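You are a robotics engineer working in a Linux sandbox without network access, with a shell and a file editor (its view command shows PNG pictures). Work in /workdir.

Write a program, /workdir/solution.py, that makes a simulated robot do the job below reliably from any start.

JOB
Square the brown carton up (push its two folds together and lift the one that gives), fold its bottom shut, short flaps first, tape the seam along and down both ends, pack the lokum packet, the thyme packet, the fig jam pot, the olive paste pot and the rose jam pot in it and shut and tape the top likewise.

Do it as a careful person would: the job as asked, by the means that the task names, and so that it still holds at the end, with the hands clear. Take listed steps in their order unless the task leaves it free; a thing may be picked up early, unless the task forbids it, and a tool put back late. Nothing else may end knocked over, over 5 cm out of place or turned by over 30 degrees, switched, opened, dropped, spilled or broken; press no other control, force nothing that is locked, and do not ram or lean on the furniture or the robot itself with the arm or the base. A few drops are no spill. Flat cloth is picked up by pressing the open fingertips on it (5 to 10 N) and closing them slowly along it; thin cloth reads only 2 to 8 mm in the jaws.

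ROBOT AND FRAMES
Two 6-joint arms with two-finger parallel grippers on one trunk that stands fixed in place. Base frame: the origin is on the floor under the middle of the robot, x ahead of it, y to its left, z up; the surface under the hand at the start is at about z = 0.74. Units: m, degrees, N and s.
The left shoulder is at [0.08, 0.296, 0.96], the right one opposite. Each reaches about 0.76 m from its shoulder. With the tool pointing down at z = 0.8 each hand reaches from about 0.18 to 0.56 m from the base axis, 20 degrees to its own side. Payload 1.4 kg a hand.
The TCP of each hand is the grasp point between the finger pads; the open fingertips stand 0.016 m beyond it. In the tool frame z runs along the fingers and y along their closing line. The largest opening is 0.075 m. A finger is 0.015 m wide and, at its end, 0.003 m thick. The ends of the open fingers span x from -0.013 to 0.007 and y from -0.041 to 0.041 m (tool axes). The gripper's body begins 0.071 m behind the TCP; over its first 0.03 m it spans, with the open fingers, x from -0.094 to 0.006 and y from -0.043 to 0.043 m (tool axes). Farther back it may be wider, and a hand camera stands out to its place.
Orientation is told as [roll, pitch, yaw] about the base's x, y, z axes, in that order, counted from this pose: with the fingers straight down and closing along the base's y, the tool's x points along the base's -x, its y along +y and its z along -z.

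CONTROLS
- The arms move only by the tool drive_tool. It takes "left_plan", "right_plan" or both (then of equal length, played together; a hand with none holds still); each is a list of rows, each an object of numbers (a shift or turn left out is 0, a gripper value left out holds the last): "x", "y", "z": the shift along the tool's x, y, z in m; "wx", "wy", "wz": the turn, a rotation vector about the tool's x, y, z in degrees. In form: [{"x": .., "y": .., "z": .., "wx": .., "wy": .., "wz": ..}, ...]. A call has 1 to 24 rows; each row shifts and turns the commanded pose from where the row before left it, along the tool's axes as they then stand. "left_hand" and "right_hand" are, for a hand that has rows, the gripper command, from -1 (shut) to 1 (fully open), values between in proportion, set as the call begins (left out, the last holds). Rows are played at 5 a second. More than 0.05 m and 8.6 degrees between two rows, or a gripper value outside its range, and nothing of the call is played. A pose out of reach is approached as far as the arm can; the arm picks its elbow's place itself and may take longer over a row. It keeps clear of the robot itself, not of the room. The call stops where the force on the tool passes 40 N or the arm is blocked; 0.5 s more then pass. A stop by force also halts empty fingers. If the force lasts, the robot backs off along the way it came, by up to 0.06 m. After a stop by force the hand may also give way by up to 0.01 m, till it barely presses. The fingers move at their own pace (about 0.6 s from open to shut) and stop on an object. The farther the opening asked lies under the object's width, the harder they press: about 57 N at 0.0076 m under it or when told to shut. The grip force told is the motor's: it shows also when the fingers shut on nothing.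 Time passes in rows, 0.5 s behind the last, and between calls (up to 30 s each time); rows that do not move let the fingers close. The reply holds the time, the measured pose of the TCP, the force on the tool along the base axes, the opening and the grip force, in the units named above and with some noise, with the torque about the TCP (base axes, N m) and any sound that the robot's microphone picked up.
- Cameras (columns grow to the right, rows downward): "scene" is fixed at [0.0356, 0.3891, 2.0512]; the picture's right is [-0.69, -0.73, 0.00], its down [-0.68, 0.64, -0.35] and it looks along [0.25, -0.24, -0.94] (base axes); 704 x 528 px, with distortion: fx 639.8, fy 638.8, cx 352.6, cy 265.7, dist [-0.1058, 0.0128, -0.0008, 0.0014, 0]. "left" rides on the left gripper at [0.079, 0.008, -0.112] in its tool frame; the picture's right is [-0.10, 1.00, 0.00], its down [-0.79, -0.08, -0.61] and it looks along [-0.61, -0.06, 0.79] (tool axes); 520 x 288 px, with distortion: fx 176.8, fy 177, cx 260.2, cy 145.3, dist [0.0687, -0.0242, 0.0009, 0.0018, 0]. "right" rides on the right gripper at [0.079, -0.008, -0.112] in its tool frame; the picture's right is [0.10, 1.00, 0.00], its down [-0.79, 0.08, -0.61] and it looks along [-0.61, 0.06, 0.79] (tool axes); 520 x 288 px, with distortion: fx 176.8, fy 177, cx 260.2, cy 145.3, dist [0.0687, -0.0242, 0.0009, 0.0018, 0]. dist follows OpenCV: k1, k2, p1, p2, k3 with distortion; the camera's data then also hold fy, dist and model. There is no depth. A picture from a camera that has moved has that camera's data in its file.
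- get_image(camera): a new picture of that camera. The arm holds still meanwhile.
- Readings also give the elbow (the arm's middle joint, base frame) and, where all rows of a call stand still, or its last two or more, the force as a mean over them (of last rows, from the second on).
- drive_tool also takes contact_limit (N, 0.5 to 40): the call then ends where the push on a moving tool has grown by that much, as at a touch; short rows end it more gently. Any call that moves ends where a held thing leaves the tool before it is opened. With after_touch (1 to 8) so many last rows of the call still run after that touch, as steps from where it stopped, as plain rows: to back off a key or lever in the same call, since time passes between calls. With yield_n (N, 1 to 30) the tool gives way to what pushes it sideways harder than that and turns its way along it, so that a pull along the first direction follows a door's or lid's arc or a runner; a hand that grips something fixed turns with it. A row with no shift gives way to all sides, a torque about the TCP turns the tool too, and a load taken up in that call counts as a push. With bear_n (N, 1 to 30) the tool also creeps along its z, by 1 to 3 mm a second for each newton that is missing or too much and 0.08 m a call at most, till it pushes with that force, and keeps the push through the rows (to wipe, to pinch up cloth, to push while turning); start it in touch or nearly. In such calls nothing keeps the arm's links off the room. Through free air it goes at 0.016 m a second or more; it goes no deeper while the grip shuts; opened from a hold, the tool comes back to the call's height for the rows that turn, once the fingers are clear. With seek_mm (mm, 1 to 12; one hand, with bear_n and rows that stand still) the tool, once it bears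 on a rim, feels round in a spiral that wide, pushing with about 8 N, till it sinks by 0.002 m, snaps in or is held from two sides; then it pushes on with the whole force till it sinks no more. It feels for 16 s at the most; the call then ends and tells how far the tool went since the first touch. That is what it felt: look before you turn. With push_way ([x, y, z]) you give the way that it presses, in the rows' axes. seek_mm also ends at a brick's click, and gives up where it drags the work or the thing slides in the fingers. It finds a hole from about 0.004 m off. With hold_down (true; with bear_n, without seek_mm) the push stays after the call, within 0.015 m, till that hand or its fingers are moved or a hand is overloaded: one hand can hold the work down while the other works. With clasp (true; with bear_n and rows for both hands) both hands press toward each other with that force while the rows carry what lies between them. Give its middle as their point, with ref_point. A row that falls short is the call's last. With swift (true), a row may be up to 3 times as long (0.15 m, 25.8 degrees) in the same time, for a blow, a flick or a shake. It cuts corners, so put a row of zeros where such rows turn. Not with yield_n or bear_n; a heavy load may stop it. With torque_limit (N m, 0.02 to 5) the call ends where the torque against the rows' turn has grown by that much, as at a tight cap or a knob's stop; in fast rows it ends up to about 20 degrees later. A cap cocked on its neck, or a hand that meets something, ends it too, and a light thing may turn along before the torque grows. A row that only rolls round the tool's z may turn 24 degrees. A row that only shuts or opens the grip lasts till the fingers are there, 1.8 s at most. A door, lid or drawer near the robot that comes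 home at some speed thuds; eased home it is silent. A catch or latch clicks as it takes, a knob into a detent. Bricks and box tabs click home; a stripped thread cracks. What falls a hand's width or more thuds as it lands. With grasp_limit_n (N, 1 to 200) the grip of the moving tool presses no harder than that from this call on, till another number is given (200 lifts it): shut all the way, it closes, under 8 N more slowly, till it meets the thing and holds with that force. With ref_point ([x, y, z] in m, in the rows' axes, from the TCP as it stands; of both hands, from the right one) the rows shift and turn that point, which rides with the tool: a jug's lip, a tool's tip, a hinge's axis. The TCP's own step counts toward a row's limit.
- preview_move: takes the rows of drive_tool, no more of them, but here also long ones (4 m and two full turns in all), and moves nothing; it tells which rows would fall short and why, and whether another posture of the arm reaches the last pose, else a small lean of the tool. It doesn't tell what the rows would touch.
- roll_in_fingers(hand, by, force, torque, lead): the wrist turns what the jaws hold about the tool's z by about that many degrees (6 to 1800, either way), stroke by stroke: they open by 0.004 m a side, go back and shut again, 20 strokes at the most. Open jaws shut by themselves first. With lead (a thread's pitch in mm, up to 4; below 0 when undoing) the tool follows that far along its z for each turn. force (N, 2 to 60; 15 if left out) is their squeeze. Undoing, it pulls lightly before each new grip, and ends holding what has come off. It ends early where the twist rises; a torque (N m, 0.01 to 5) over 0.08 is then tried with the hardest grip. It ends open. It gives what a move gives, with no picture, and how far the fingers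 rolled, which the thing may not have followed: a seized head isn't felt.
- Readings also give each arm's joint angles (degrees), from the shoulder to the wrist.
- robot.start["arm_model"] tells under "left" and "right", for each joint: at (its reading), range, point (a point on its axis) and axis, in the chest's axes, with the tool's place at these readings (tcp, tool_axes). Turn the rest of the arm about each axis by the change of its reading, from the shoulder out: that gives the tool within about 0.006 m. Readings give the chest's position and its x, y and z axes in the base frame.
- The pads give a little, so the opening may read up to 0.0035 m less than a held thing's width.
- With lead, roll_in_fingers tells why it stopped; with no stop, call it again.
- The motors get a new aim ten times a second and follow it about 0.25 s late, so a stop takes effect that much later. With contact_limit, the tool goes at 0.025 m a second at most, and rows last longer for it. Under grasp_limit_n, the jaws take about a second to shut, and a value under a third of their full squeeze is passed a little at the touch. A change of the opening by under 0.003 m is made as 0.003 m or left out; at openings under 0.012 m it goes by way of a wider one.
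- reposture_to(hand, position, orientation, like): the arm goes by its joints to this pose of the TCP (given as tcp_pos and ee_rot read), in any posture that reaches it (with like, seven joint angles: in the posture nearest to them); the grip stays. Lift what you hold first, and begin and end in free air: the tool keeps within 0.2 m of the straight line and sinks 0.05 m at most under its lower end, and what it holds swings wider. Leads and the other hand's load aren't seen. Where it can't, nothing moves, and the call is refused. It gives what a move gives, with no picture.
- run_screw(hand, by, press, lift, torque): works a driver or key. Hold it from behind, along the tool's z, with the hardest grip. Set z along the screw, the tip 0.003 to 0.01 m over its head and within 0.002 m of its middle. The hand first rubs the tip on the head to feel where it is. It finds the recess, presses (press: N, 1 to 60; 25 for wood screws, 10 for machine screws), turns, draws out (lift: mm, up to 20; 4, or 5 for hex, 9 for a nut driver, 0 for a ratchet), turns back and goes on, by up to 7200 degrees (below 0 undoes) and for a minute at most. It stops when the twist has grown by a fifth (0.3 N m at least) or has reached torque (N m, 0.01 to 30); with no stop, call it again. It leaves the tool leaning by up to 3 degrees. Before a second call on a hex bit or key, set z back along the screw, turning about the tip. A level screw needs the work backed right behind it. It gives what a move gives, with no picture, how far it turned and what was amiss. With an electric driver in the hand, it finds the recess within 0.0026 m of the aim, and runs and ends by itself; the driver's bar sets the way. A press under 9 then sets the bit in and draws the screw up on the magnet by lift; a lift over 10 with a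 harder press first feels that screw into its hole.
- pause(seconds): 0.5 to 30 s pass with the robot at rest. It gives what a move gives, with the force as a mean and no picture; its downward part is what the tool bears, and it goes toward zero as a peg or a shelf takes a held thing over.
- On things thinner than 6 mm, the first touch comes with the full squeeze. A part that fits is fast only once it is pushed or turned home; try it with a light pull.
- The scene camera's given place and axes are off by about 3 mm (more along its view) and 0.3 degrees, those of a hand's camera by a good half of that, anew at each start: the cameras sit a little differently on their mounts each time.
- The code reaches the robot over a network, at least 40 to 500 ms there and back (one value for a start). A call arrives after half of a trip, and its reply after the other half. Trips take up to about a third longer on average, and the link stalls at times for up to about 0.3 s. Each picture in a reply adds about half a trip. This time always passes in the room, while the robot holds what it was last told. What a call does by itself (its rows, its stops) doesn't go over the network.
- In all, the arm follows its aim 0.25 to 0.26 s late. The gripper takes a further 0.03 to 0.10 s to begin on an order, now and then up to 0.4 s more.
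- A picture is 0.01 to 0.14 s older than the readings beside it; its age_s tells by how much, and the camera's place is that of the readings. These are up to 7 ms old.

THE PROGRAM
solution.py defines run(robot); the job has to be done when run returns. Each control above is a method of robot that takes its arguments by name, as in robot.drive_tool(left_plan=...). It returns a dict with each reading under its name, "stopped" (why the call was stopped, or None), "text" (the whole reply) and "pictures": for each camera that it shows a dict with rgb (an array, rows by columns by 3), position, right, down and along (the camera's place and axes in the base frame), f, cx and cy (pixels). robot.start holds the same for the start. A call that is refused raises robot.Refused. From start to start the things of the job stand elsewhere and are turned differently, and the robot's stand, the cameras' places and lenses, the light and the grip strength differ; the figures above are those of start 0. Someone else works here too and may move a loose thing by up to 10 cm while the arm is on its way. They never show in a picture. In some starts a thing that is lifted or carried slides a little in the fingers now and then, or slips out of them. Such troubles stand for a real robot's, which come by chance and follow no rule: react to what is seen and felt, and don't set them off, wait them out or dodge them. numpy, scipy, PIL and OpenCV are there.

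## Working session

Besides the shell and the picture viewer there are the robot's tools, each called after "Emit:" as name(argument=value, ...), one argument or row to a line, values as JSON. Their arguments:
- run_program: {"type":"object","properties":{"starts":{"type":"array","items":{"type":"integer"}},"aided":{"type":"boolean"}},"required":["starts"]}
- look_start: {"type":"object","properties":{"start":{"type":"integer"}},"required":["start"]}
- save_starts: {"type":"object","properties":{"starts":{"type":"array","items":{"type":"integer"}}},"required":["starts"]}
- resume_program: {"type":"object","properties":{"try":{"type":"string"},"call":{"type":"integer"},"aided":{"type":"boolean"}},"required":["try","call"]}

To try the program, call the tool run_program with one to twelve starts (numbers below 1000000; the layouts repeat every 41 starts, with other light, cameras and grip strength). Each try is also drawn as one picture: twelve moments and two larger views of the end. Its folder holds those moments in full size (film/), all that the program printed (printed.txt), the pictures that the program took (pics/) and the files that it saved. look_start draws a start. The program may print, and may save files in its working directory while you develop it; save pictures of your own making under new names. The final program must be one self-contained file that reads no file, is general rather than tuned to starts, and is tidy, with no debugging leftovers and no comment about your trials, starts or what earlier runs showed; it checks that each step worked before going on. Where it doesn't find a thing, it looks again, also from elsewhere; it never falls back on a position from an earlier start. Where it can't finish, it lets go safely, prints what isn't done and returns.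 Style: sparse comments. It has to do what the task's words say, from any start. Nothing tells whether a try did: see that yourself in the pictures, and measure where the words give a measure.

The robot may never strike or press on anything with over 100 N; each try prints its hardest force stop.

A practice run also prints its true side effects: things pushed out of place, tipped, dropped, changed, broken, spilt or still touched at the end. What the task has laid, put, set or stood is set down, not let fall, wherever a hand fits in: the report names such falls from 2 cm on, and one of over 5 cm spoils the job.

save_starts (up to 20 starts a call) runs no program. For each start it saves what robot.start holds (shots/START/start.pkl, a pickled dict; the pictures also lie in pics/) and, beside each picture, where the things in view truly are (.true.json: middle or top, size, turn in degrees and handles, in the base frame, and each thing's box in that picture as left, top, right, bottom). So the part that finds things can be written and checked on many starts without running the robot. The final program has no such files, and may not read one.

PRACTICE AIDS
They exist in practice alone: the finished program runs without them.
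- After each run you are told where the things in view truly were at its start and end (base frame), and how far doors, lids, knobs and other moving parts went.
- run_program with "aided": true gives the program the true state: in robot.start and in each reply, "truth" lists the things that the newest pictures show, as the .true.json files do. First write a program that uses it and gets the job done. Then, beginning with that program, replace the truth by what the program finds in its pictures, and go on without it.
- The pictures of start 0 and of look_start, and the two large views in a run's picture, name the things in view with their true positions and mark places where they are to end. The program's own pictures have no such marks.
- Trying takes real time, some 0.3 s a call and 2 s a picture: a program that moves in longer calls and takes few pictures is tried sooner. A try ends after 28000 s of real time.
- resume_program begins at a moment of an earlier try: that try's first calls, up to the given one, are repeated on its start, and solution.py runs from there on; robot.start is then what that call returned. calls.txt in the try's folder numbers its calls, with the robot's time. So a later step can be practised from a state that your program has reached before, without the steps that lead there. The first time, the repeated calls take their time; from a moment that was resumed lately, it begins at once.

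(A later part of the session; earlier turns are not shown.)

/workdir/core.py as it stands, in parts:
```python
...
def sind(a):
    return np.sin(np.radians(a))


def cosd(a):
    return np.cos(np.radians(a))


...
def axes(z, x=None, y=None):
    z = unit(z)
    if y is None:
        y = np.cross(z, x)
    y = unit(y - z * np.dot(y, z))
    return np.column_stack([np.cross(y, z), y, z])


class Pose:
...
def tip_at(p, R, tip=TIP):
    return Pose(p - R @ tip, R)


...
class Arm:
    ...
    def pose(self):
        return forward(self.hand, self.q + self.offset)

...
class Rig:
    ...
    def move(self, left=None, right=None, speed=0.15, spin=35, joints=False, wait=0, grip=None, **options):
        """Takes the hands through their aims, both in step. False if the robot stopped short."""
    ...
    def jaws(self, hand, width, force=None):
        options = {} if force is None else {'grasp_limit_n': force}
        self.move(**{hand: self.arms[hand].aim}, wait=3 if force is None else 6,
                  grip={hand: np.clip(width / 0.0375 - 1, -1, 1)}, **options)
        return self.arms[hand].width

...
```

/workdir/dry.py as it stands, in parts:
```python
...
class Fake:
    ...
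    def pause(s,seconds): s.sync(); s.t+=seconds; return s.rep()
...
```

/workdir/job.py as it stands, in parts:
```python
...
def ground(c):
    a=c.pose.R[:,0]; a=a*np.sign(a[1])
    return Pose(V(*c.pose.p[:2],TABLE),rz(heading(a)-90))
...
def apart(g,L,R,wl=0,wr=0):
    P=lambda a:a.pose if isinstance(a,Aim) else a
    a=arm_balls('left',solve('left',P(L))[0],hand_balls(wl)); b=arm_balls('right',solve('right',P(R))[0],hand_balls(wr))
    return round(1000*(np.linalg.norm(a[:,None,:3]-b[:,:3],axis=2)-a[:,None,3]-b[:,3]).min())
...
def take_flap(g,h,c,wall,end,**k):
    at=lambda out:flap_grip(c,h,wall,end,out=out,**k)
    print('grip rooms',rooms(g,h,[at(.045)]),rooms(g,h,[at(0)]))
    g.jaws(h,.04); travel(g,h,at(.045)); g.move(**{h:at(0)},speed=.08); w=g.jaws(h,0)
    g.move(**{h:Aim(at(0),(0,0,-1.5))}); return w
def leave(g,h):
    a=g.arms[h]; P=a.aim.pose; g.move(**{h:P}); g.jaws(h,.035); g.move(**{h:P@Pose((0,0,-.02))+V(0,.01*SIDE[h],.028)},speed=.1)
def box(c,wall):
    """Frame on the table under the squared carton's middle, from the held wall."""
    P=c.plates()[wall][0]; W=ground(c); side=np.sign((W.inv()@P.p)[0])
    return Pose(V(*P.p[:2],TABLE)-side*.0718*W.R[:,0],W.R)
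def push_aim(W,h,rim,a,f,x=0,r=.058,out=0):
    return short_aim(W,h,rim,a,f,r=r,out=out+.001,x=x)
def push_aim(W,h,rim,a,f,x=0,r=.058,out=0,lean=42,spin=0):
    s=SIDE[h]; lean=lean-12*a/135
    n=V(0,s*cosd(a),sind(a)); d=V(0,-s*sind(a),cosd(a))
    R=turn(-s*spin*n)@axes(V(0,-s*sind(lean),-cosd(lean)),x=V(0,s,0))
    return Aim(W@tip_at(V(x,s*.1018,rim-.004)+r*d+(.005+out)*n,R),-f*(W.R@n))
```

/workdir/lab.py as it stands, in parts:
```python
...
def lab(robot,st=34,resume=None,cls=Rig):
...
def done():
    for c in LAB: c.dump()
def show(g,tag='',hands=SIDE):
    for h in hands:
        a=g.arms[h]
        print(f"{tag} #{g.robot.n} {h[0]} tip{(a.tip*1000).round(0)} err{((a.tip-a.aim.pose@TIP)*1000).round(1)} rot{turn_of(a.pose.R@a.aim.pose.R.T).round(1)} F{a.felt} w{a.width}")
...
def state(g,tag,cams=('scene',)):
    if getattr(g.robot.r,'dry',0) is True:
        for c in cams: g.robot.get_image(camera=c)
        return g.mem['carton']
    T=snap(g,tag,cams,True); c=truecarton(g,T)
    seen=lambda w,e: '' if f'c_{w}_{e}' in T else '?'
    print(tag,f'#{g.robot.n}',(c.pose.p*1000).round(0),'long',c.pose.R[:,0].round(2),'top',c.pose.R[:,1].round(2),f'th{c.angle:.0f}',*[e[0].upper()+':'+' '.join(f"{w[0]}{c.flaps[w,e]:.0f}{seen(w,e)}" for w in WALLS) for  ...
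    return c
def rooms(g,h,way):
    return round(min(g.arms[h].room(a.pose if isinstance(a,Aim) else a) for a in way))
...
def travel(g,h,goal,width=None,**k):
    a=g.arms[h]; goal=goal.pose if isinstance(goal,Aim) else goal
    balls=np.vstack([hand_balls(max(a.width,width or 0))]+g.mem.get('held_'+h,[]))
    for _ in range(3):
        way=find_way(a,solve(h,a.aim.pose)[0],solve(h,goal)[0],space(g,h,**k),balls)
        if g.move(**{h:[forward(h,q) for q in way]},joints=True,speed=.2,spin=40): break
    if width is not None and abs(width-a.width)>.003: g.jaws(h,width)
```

```bash
cd /workdir
cat >> job.py <<'E'
PUSH=dict(right=dict(lean=32,spin=8),left=dict(lean=45,spin=3))
def fold_short(g,h,c,rim,end):
    W=box(c,'front'); A=lambda a,f,**k:push_aim(W,h,rim,a,f,x=-np.interp(a,(30,75),(.012,.004)),**PUSH[h],**k)
    out=.025+.1*cosd(c.angle)/sind(c.angle)
    print('short rooms',rooms(g,h,[A(0,0,out=out)]+[A(a,0) for a in range(0,136,15)]))
    travel(g,h,A(0,0,out=out),.075)
    g.move(**{h:[A(0,0,out=out-.02),A(0,2)]+[A(a,4.5) for a in range(15,91,15)]+[A(110,4),A(125,4)]},speed=.06,wait=3)
    g.move(**{h:[A(a,0) for a in (110,90,70)]+[A(45,0,out=.02),A(45,0,out=.02).pose+V(0,.03*SIDE[h],.04)]},speed=.1)
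    return state(g,'fs'+h,['scene',h])
def long_aim(W,h,rim,a,f,r=.058,out=0,y=.008,lean=55):
    s=SIDE[h]; n=V(-s*cosd(a),0,sind(a)); d=V(s*sind(a),0,cosd(a))
    R=ry(-10)@axes(V(0,-s*sind(lean),-cosd(lean)),x=V(0,s,0))
    return Aim(W@tip_at(V(-s*.0718,s*y,rim)+r*d+(.007+out)*n,R),-f*(W.R@n))
E
cat > solution.py <<'E'
import sys
sys.path.insert(0,'/workdir')
from job import *
def run(robot):
    g=lab(robot,resume=('032',106)); dry=getattr(robot,'dry',0) is True; c=g.mem['carton']
    if dry: c.angle=87; c.flaps['right','bottom']=89; c.pose=Pose((.417,-.119,.861),c.pose.R)
    g.move(right=g.right.aim.pose+V(0,-.03,.05))
    w=take_flap(g,'right',c,'front','bottom',lean=40); print(w)
    if not dry and w<.001: return done()
    leave(g,'left'); c=state(g,'a')
    c=fold_short(g,'left',c,.173,'bottom')
    if dry: c.flaps['left','bottom']=89
    if c.flaps['left','bottom']<70: return done()
    leave(g,'right'); c=state(g,'b'); W=ground(c)
    both=lambda f:{h:f(h) for h in SIDE}
    A=lambda a,f,**k:both(lambda h:long_aim(W,h,.173,a,f,**k))
    print([apart(g,*A(a,0).values()) for a in range(-15,91,15)],[rooms(g,h,[A(a,0)[h] for a in range(-15,91,15)]+[A(-10,0,out=.02)[h]]) for h in SIDE])
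    for h in SIDE: g.jaws(h,0); travel(g,h,A(-10,0,out=.02)[h])
    g.move(**A(-10,0,out=.004),speed=.06)
    for a0 in (15,45,75,92):
        g.move(**both(lambda h:[A(a,np.clip((a+10)/5,0,7))[h] for a in (a0-15,a0)]),speed=.05,wait=1); show(g); c=state(g,f'l{a0}')
        if not dry and min(c.flaps['front','bottom'],c.flaps['back','bottom'])<a0-35: return done()
    g.robot.pause(seconds=5)
    g.move(**both(lambda h:[A(a,0)[h] for a in (75,50,25)]),speed=.08,wait=2); c=state(g,'r',['scene','left','right'])
    done()
E
python dry.py | grep -v '^ #'
```

```text
grip rooms 24 38
0.0
short rooms 21
[128, 104, 80, 59, 42, 32, 26, 20] [34, 21]
dry time 54.600000000000016
```

```bash
cd /workdir; ls
```

```text
__pycache__
base.py
carton.py
core.py
dev.py
dry.py
fitflat.py
job.py
kin.py
lab.py
pics
plan.py
poseerr.pkl
pv.py
runs
shots
solution.py
start0
t.py
truecam.py
v
```

```bash
cd /workdir; cat core.py; cat carton.py
```

```text
import numpy as np
import cv2
from scipy import ndimage as ndi
from scipy.optimize import least_squares
from scipy.spatial.transform import Rotation

X, Y, Z = np.eye(3)
TABLE = 0.74
SIDE = {'left': 1, 'right': -1}


class Trouble(Exception):
    pass


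def V(*a):
    return np.array(a, float)


def unit(v):
    return np.asarray(v, float) / np.linalg.norm(v)


def sind(a):
    return np.sin(np.radians(a))


def cosd(a):
    return np.cos(np.radians(a))


def wrap(a, period=360):
    return (a + period / 2) % period - period / 2


def heading(v):
    return np.degrees(np.arctan2(v[1], v[0]))


def turn(v):
    return cv2.Rodrigues(np.radians(np.asarray(v, float)))[0]


def turn_of(R):
    return Rotation.from_matrix(R).as_rotvec(degrees=True)


def rx(a):
    c, s = cosd(a), sind(a)
    return np.array([[1, 0, 0], [0, c, -s], [0, s, c]])


def ry(a):
    c, s = cosd(a), sind(a)
    return np.array([[c, 0, s], [0, 1, 0], [-s, 0, c]])


def rz(a):
    c, s = cosd(a), sind(a)
    return np.array([[c, -s, 0], [s, c, 0], [0, 0, 1]])


def axes(z, x=None, y=None):
    z = unit(z)
    if y is None:
        y = np.cross(z, x)
    y = unit(y - z * np.dot(y, z))
    return np.column_stack([np.cross(y, z), y, z])


class Pose:
    def __init__(self, p=(0, 0, 0), R=np.eye(3)):
        self.p, self.R = np.array(p, float), np.array(R, float)

    def __matmul__(self, other):
        if isinstance(other, Pose):
            return Pose(self.p + self.R @ other.p, self.R @ other.R)
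        return np.asarray(other, float) @ self.R.T + self.p

    def __add__(self, shift):
        return Pose(self.p + shift, self.R)

    def inv(self):
        return Pose(-self.R.T @ self.p, self.R.T)

    def toward(self, other, t):
        return Pose(self.p + t * (other.p - self.p), self.R @ turn(t * turn_of(self.R.T @ other.R)))

    def gap(self, other):
        return np.linalg.norm(self.p - other.p), np.linalg.norm(turn_of(self.R.T @ other.R))


# ---------------------------------------------------------------- arms

DOWN = np.diag([-1.0, 1.0, -1.0])
TIP = V(-0.003, 0, 0.016)
WRIST_TO_TCP = V(0.044, 0, 0.1664)
UPPER, FORE = 0.264, V(0.245, 0, 0.06)
LOW, HIGH = V(-148, -88, 2, -88, 2, -118), V(173, 118, 175, 88, 178, 118)
STIFFNESS = V(80, 80, 80, 10, 10, 10)
FRICTION = V(0.25, 0.6, 0.45, 0.42, 0.5, 0.42)


def tip_at(p, R, tip=TIP):
    return Pose(p - R @ tip, R)


def chain(hand, q):
    """The tool's pose, and each joint's point and axis."""
    s = SIDE[hand]
    A = rz(-s * q[0])
    base = V(0.06, 0.3 * s, 0.96)
    shoulder = base + 0.02 * A[:, 0]
    elbow = shoulder + A @ ry(q[1]) @ V(0, 0, UPPER)
    knuckle = elbow + A @ ry(q[1] + q[2] - 90) @ FORE
    B = A @ ry(q[1] + q[2] + q[3] - 180)
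    wrist = knuckle - 0.074 * B[:, 2]
    R = B @ rx(s * (q[4] - 90)) @ rz(s * q[5]) @ DOWN
    points = np.array([base, shoulder, elbow, knuckle, wrist, wrist])
    spins = np.array([-s * Z, A[:, 1], A[:, 1], A[:, 1], s * B[:, 0], -s * R[:, 2]])
    return Pose(wrist + R @ WRIST_TO_TCP, R), points, spins


def forward(hand, q):
    return chain(hand, q)[0]


def solve(hand, pose):
    """The joint angles for a pose, and the degrees left to the nearest limit."""
    s = SIDE[hand]
    w = pose.p - pose.R @ WRIST_TO_TCP - V(0.06, 0.3 * s, 0.96)
    swing = heading(w)
    M = rz(-swing) @ pose.R @ DOWN
    pitch = np.degrees(np.arctan2(M[0, 2], M[2, 2]))
    lean = -np.degrees(np.arcsin(np.clip(M[1, 2], -1, 1)))
    roll = np.degrees(np.arctan2(M[1, 0], M[1, 1]))
    r = np.hypot(w[0], w[1]) - 0.02 + 0.074 * sind(pitch)
    h = w[2] + 0.074 * cosd(pitch)
    d, fore = np.hypot(r, h), np.linalg.norm(FORE)

    def corner(a, b, c):
        return np.degrees(np.arccos(np.clip((a * a + b * b - c * c) / (2 * a * b), -1, 1)))

    elbow = 180 - corner(UPPER, fore, d) + heading(FORE[[0, 2]])
    shoulder = np.degrees(np.arctan2(r, h)) - corner(UPPER, d, fore)
    q = V(-s * swing, shoulder, elbow, wrap(pitch + 180 - shoulder - elbow), 90 + s * lean, s * roll)
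    return q, min((q - LOW).min(), (HIGH - q).min(), (0.509 - d) * 500)


def torques(hand, q, force, at=TIP):
    pose, points, spins = chain(hand, q)
    return np.cross(spins, pose @ at - points) @ force


class Aim:
    """A true pose of the tool, with the force that its point `at` is to exert."""

    def __init__(self, pose, force=(0, 0, 0), at=TIP):
        self.pose, self.force, self.at = pose, np.array(force, float), at


class Arm:
    def __init__(self, hand):
        self.hand = hand
        self.offset = np.zeros(6)
        self.drag = np.zeros(6)
        self.trim = np.zeros(6)
        self.load = None

    def read(self, reply):
        said = Pose(reply[self.hand + '_tcp_pos'],
                    Rotation.from_euler('xyz', reply[self.hand + '_ee_rot'], degrees=True).as_matrix() @ DOWN)
        self.said = said
        self.q = np.delete(np.array(reply[self.hand + '_joint angles'], float), 2)
        self.width = reply[self.hand + '_gripper_width']
        self.felt = np.array(reply[self.hand + '_ft_force'])

    @property
    def pose(self):
        return forward(self.hand, self.q + self.offset)

    @property
    def tip(self):
        return self.pose @ TIP

    def restart(self):
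        self.sent = self.said
        self.aim = Aim(self.pose)
        self.wanted = self.q.copy()
        self.drag = np.zeros(6)
        self.trim = np.zeros(6)

    def bend(self, q, aim):
        torque = torques(self.hand, q, aim.force, aim.at)
        if self.load:
            torque = torque + torques(self.hand, q, self.load[0] * Z, self.load[1])
        return np.degrees(torque / STIFFNESS)

    def command(self, aim, wanted, drag):
        """The motors' pose for an aim: offsets, friction and give are allowed for."""
        true, _ = solve(self.hand, aim.pose)
        q = true - self.offset
        drag = np.clip(drag + 2 * (q - wanted), -FRICTION, FRICTION)
        motors = np.clip(q + drag + self.trim + self.bend(true, aim), LOW + 0.5, HIGH - 0.5)
        motors[2] = max(motors[2], 31)
        return forward(self.hand, motors), q, drag

    def room(self, pose):
        q, room = solve(self.hand, pose)
        q = q - self.offset
        return min(room + 3, (q - LOW).min(), (HIGH - q).min(), (q[2] - 31) / 2)


def row(a, b):
    step = a.inv() @ b
    return dict(zip(('x', 'y', 'z', 'wx', 'wy', 'wz'), map(float, np.r_[step.p, turn_of(step.R)])))


class Rig:
    def __init__(self, robot):
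        self.robot = robot
        self.arms = {hand: Arm(hand) for hand in SIDE}
        self.left, self.right = self.arms['left'], self.arms['right']
        self.take(robot.start)
        for arm in self.arms.values():
            arm.restart()

    def take(self, reply):
        self.reply = reply
        for arm in self.arms.values():
            arm.read(reply)

    def between(self, hand, a, b, t, joints):
        if joints:
            qa, qb = solve(hand, a.pose)[0], solve(hand, b.pose)[0]
            pose = forward(hand, qa + t * (qb - qa))
        else:
            pose = a.pose.toward(b.pose, t)
        return Aim(pose, a.force + t * (b.force - a.force), b.at if b.force.any() else a.at)

    def move(self, left=None, right=None, speed=0.15, spin=35, joints=False, wait=0, grip=None, **options):
        """Takes the hands through their aims, both in step. False if the robot stopped short."""
        ways = {hand: [a if isinstance(a, Aim) else Aim(a) for a in (way if isinstance(way, list) else [way])]
                for hand, way in (('left', left), ('right', right)) if way is not None}
        state = {hand: (self.arms[hand].aim, self.arms[hand].sent, self.arms[hand].wanted, self.arms[hand].drag)
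                 for hand in ways}
        steps = []
        for k in range(len(next(iter(ways.values())))):
            count = 1
            for hand, way in ways.items():
                shift, angle = state[hand][0].pose.gap(way[k].pose)
                push = np.linalg.norm(state[hand][0].force - way[k].force)
                count = max(count, int(np.ceil(max(5 * shift / speed, 5 * angle / spin, push / 3) - 1e-6)))
            for _ in range(12):
                now, part = state, []
                for i in range(1, count + 1):
                    new = {}
                    for hand, way in ways.items():
                        aim = self.between(hand, state[hand][0], way[k], i / count, joints)
                        new[hand] = (aim,) + self.arms[hand].command(aim, *now[hand][2:])
                    part.append(({hand: row(now[hand][1], new[hand][1]) for hand in ways}, new))
                    worst = max(max(now[hand][1].gap(new[hand][1]) / V(0.048, 8.4)) for hand in ways)
                    now = new
                    if worst > 1:
                        break
                else:
                    break
                count = int(count * 1.3) + 1
            else:
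                raise Trouble('the arm has no way there')
            steps += part
            state = now
        steps += [({hand: {'x': 0.0} for hand in ways}, state)] * wait
        size = int(np.ceil(len(steps) / np.ceil(len(steps) / 24)))
        for first in range(0, len(steps), size):
            part = steps[first:first + size]
            call = {hand + '_plan': [rows[hand] for rows, _ in part] for hand in ways}
            call.update({hand + '_hand': float(value) for hand, value in (grip or {}).items()})
            self.take(self.robot.drive_tool(**call, **options))
            if self.reply['stopped']:
                for hand in ways:
                    self.arms[hand].restart()
                return False
            for hand in ways:
                arm = self.arms[hand]
                arm.aim, arm.sent, arm.wanted, arm.drag = part[-1][1][hand]
        return True

    def jaws(self, hand, width, force=None):
        options = {} if force is None else {'grasp_limit_n': force}
        self.move(**{hand: self.arms[hand].aim}, wait=3 if force is None else 6,
                  grip={hand: np.clip(width / 0.0375 - 1, -1, 1)}, **options)
        return self.arms[hand].width

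    def settle(self, *hands):
        """In free air: takes out what is left of the joints' error."""
        for hand in hands:
            arm = self.arms[hand]
            error = arm.wanted - arm.q
            far = np.abs(error) > 0.15
            same = np.sign(error) == np.sign(arm.drag)
            arm.trim = np.clip(arm.trim + np.where(far & same, error, 0.5 * error * far), -1.5, 1.5)
            arm.drag = np.where(far, np.sign(error) * FRICTION, arm.drag)
        self.move(**{hand: self.arms[hand].aim for hand in hands}, wait=1)
from core import *

# ---------------------------------------------------------------- the carton

LONG, WIDE, HIGH_WALL, CARD, FLAP, SLOT = 0.2, 0.14, 0.102, 0.0035, 0.071, 0.003
WALLS = ('front', 'right', 'back', 'left')
ENDS = {'bottom': -1, 'top': 1}


class Carton:
    """Its axes: x along the front wall, y from bottom to top, z from the front wall to the back wall."""

    def __init__(self, pose, angle=2.0, flaps=None):
        self.pose, self.angle = pose, angle
        self.flaps = dict(flaps or {(wall, end): 0.0 for wall in WALLS for end in ENDS})

    def plates(self):
        """Each wall and flap as a pose (z inward) and half sizes."""
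        slant = V(cosd(self.angle), 0, sind(self.angle))
        corner = -(LONG * X + WIDE * slant) / 2
        out = {}
        for wall, way, length in zip(WALLS, (X, slant, -X, -slant), (LONG, WIDE, LONG, WIDE)):
            R = np.column_stack([way, Y, np.cross(way, Y)])
            middle = Pose(corner + way * length / 2 - R[:, 2] * CARD / 2, R)
            half = HIGH_WALL / 2 - (0.004 if length == WIDE else 0)
            out[wall] = (self.pose @ middle, V(length / 2, half, CARD / 2))
            for end, s in ENDS.items():
                hinge = middle @ Pose((0, s * half, 0), rx(s * self.flaps[wall, end]))
                out[wall, end] = (self.pose @ hinge @ Pose((0, s * FLAP / 2, 0)), V(length / 2 - SLOT, FLAP / 2, CARD / 2))
            corner = corner + way * length
        return out
```

```bash
cd /workdir; cat plan.py; cat lab.py
```

```text
from carton import *

# ---------------------------------------------------------------- keeping clear

TRUNK = [(Pose((0.04, 0, 0.875)), V(0.12, 0.42, 0.018)), (Pose((-0.04, 0, 1.2)), V(0.04, 0.04, 0.35))]
TOP = (Pose((0.7, 0, TABLE - 0.5)), V(0.56, 1, 0.5))
FINGER = np.array([[-0.003, 0.002, 0.009, 0.008], [-0.008, 0.004, -0.008, 0.014], [-0.014, 0.007, -0.028, 0.02],
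                   [-0.008, 0.014, -0.058, 0.018], [-0.04, 0.013, -0.052, 0.02], [-0.072, 0.013, -0.064, 0.02]])
PALM = np.array([[-0.015, 0.025, -0.085, 0.022], [-0.015, -0.025, -0.085, 0.022], [-0.072, 0.025, -0.085, 0.022],
                 [-0.072, -0.025, -0.085, 0.022], [-0.044, 0, -0.115, 0.036], [-0.044, 0, -0.1664, 0.04],
                 [0.085, 0, -0.118, 0.022], [0.035, 0, -0.115, 0.018]])


def hand_balls(width):
    finger = FINGER + V(0, width / 2, 0, 0)
    return np.vstack([finger, finger * V(1, -1, 1, 1), PALM])


def arm_balls(hand, q, balls):
    pose, points, _ = chain(hand, q)
    links = np.vstack([np.linspace(points[1], points[2], 4)[1:], np.linspace(points[2], points[3], 6)[1:],
                       points[3:5].mean(0)])
    return np.vstack([np.column_stack([pose @ balls[:, :3], balls[:, 3]]),
                      np.column_stack([links, np.full(len(links), 0.043)])])


def box_balls(pose, half, size=0.035):
    counts = np.ceil(half / size).astype(int)
    grid = np.meshgrid(*[((np.arange(n) + 0.5) / n * 2 - 1) * h for n, h in zip(counts, half)])
    centres = pose @ np.column_stack([part.ravel() for part in grid])
    return np.column_stack([centres, np.full(len(centres), 0.85 * np.linalg.norm(half / counts))])


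class Space:
    def __init__(self, boxes, balls=None):
        self.p = np.array([pose.p for pose, _ in boxes])
        self.R = np.array([pose.R for pose, _ in boxes])
        self.half = np.array([half for _, half in boxes])
        self.balls = balls

    def clearance(self, balls):
        """For each ball, its distance to the nearest thing."""
        over = np.abs(np.einsum('nbi,bij->nbj', balls[:, None, :3] - self.p, self.R)) - self.half
        gap = (np.linalg.norm(np.maximum(over, 0), axis=2) + np.minimum(over.max(2), 0)).min(1)
        if self.balls is not None:
            apart = np.linalg.norm(balls[:, None, :3] - self.balls[:, :3], axis=2) - self.balls[:, 3]
            gap = np.minimum(gap, apart.min(1))
        return gap - balls[:, 3]


def find_way(arm, start, goal, space, balls, margin=0.02):
    """Joint angles to pass through between two postures."""
    weight = V(1, 1, 0.8, 0.5, 0.5, 0.3)
    ends = [space.clearance(arm_balls(arm.hand, q, balls)) for q in (start, goal)]

    def span(a, b):
        return np.linalg.norm((a - b) * weight)

    def clear(q):
        need = margin
        for end, gap in zip((start, goal), ends):
            need = np.minimum(need, gap - 0.003 + 0.001 * span(q, end))
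        return (space.clearance(arm_balls(arm.hand, q, balls)) >= need).all()

    def free(a, b):
        steps = np.linspace(a, b, int(span(a, b) / 2.5) + 2)
        return all(clear(q) for q in np.vstack([steps[2::4], steps[::4], steps[1::2]]))

    if free(start, goal):
        return [goal]
    rng = np.random.default_rng(0)
    low, high = LOW + 6 + V(0, 0, 34, 0, 0, 0), HIGH - 6
    trees = [[[start]], [[goal]]]
    for attempt in range(1500):
        mine, other = trees[attempt % 2], trees[1 - attempt % 2]
        aim = np.clip(start + rng.random() * (goal - start) + rng.normal(0, 10 + attempt / 30, 6) / weight, low, high)
        base = min(mine, key=lambda way: span(way[-1], aim))
        q = base[-1] + (aim - base[-1]) * min(1, 25 / span(base[-1], aim))
        if not clear(q) or not free(base[-1], q):
            continue
        mine.append(base + [q])
        meet = min(other, key=lambda way: span(way[-1], q))
        if free(q, meet[-1]):
            way = mine[-1] + meet[::-1]
            way = way[::-1] if attempt % 2 else way
            short = []
            while len(way) > 1:
                way = way[next(k for k in range(len(way) - 1, 0, -1) if k == 1 or free(way[0], way[k])):]
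                short.append(way[0])
            return short
    raise Trouble(f'the {arm.hand} arm finds no free way')
import pickle, os
from core import *
np.set_printoptions(precision=4,suppress=True,linewidth=200)
OFF={34:dict(left=V(-.8,2.3,-2.4,4.1,.5,-1.7),right=V(.2,2.2,-3,3.2,1.2,-1.9))}
def tr(rep):
    return {t['name'].replace('brown carton','c').replace(' flap','').replace(' ','_'):t for t in rep.get('truth',[])}
import copy, atexit, glob
class Counted:
    def __init__(s,r): s.r=r; s.n=0; s.start=r.start; s.Refused=r.Refused; s.states={}; s.g=None
    def keep(s):
        if s.g is not None:
            d={k:v for k,v in s.g.__dict__.items() if k not in ('robot','reply')}
            s.states[s.n]=pickle.dumps(d)
    def dump(s):
        s.keep(); pickle.dump(s.states,open('state.pkl','wb'))
    def __getattr__(s,k):
        f=getattr(s.r,k)
        def g(**a):
            s.keep()
            out=f(**a); s.n+=1
            if out.get('stopped'): print('  STOP#',s.n,out['stopped'][:110])
            ex=[l for l in out.get('text','').split('\n') if l and not l.startswith(('time','left_','right_','chest','left joints','right joints','truth','stopped','picture','scene','left:','right:'))]
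            if ex and k!='get_image': print('  TXT#',s.n,' | '.join(ex)[:200])
            return out
        return g
def lab(robot,st=34,resume=None,cls=Rig):
    c=Counted(robot)
    if resume:
        d=sorted(glob.glob(f'/workdir/runs/{resume[0]}*'))[-1]
        c.states={k:v for k,v in pickle.load(open(d+'/state.pkl','rb')).items() if k<=resume[1]}; c.n=resume[1]
        g=cls.__new__(cls); g.__dict__.update(pickle.loads(c.states[c.n])); g.robot=c; g.reply=robot.start
    else:
        g=cls(c); g.mem={}
        if st:
            for h in SIDE: g.arms[h].offset=OFF[st][h]; g.arms[h].restart()
    c.g=g; atexit.register(c.dump); LAB.append(c)
    return g
LAB=[]
def done():
    for c in LAB: c.dump()
def show(g,tag='',hands=SIDE):
    for h in hands:
        a=g.arms[h]
        print(f"{tag} #{g.robot.n} {h[0]} tip{(a.tip*1000).round(0)} err{((a.tip-a.aim.pose@TIP)*1000).round(1)} rot{turn_of(a.pose.R@a.aim.pose.R.T).round(1)} F{a.felt} w{a.width}")
def snap(g,tag,cams=('scene',),quiet=False):
    T={}
    for c in cams:
        r=g.robot.get_image(camera=c)
        r['q']={h:g.arms[h].q for h in SIDE}; r['offset']={h:g.arms[h].offset for h in SIDE}; r['width']={h:g.arms[h].width for h in SIDE}
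        cv2.imwrite(f'pics/s{tag}_{c}.png',r['pictures'][c]['rgb'][...,::-1])
        pickle.dump(r,open(f'pics/s{tag}_{c}.pkl','wb')); T.update(tr(r))
    ab=lambda k:''.join(w[0] for w in k.split('_')[1:])
    if not quiet: print(tag,f'#{g.robot.n}',' '.join(f"{ab(k)}={T[k]['now']:.0f}" for k in sorted(T) if 'now' in T[k]), *[f"{k[-3:]}{T[k].get('centre',T[k].get('top'))} y{T[k]['yaw']:.0f} t{T[k].get('tilt')}" for k in ('c','red_tape_gun') if k in T])
    return T
def chisel(p,R,w=.075):
    return tip_at(p,R,V(-.001,(w/2+.002)*np.sign(-R[2,1]),.016))
def low(a,w=None):
    w=a.width if w is None else w
    return a.pose@V(-.001,(w/2+.002)*np.sign(-a.pose.R[2,1]),.016)
def frame(T):
    R=rz(T['c']['yaw']); return Pose(V(*T['c']['centre'][:2],TABLE)-.1*R[:,0],R)
def mount(g,h):
    p=pickle.load(open('/workdir/shots/34/start.pkl','rb')); c=p['pictures'][h]
    said=Pose(p[h+'_tcp_pos'],Rotation.from_euler('xyz',p[h+'_ee_rot'],degrees=True).as_matrix()@DOWN)
    return said.inv()@Pose(c['position'],np.column_stack([c['right'],c['down'],c['along']]))
def look(g,h,target,frm,dist,floor=.765):
    M=mount(g,h); best=None; al=-unit(frm)
    for r in range(0,360,10):
        R0=axes(al,x=np.cross(al,V(.3,.5,.1)))@rz(r)
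        P=Pose(V(*target)-dist*al,R0)@M.inv()
        lowest=min((P@V(x,y,z))[2] for x,y,z in [(0,0,.016),(-.094,.045,-.07),(-.094,-.045,-.07),(.1,0,-.11),(-.08,0,-.2)])
        s=min(g.arms[h].room(P),30)+min(0,lowest-floor)*3000-.05*abs(solve(h,P)[0][5])
        if best is None or s>best[0]: best=(s,P)
    return best
def truepic(r,h):
    c=dict(r['pictures'][h])
    if h=='scene': return c
    said=forward(h,r['q'][h]); cam=Pose(c['position'],np.column_stack([c['right'],c['down'],c['along']]))
    t=forward(h,r['q'][h]+r['offset'][h])@said.inv()@cam
    c.update(position=t.p,right=t.R[:,0],down=t.R[:,1],along=t.R[:,2]); return c
from plan import *
def truecarton(g,T):
    c=g.mem.get('carton') or Carton(Pose(T['c']['centre'],rz(T['c']['yaw'])))
    pts={}
    for k,t in T.items():
        w=k.split('_')
        if k=='c': pts['front']=t['centre']
        elif w[0]=='c' and len(w)==3:
            if w[2]=='wall': pts[w[1]]=t['centre']; c.angle=180-t['now'] if w[1]=='back' else t['now']
            else: pts[w[1],w[2]]=t['centre']; c.flaps[w[1],w[2]]=t['now']
    P=Carton(Pose(),c.angle,c.flaps).plates()
    A=np.array([P[k][0].p for k in pts]); B=np.array(list(pts.values()))
    R=Rotation.align_vectors(B-B.mean(0),A-A.mean(0))[0].as_matrix()
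    c.pose=Pose(B.mean(0)-R@A.mean(0),R); c.res=np.abs(c.pose@A-B).max(); g.mem['carton']=c
    return c
def state(g,tag,cams=('scene',)):
    if getattr(g.robot.r,'dry',0) is True:
        for c in cams: g.robot.get_image(camera=c)
        return g.mem['carton']
    T=snap(g,tag,cams,True); c=truecarton(g,T)
    seen=lambda w,e: '' if f'c_{w}_{e}' in T else '?'
    print(tag,f'#{g.robot.n}',(c.pose.p*1000).round(0),'long',c.pose.R[:,0].round(2),'top',c.pose.R[:,1].round(2),f'th{c.angle:.0f}',*[e[0].upper()+':'+' '.join(f"{w[0]}{c.flaps[w,e]:.0f}{seen(w,e)}" for w in WALLS) for e in ENDS],f'res{c.res*1000:.0f}' if c.res>.003 else '')
    return c
def rooms(g,h,way):
    return round(min(g.arms[h].room(a.pose if isinstance(a,Aim) else a) for a in way))
FIXED34=[(Pose((.75,-.14,TABLE+.07),rz(-8)),V(.115,.215,.07)),(Pose((.79,-.145,TABLE+.135),rz(-8)),V(.08,.215,.135)),(Pose((.598,.34,TABLE+.025),rz(-77)),V(.135,.075,.025))]
GUN34=(Pose((.514,-.446,.769),rz(7)),V(.154,.065,.029))
def space(g,h,carton=True,gun=True):
    o=g.arms['left' if h=='right' else 'right']
    boxes=TRUNK+[TOP]+FIXED34+([GUN34] if gun else [])+(list(g.mem['carton'].plates().values()) if carton else [])
    return Space(boxes,arm_balls(o.hand,solve(o.hand,o.aim.pose)[0],np.vstack([hand_balls(o.width)]+g.mem.get('held_'+o.hand,[]))))
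def travel(g,h,goal,width=None,**k):
    a=g.arms[h]; goal=goal.pose if isinstance(goal,Aim) else goal
    balls=np.vstack([hand_balls(max(a.width,width or 0))]+g.mem.get('held_'+h,[]))
    for _ in range(3):
        way=find_way(a,solve(h,a.aim.pose)[0],solve(h,goal)[0],space(g,h,**k),balls)
        if g.move(**{h:[forward(h,q) for q in way]},joints=True,speed=.2,spin=40): break
    if width is not None and abs(width-a.width)>.003: g.jaws(h,width)
```

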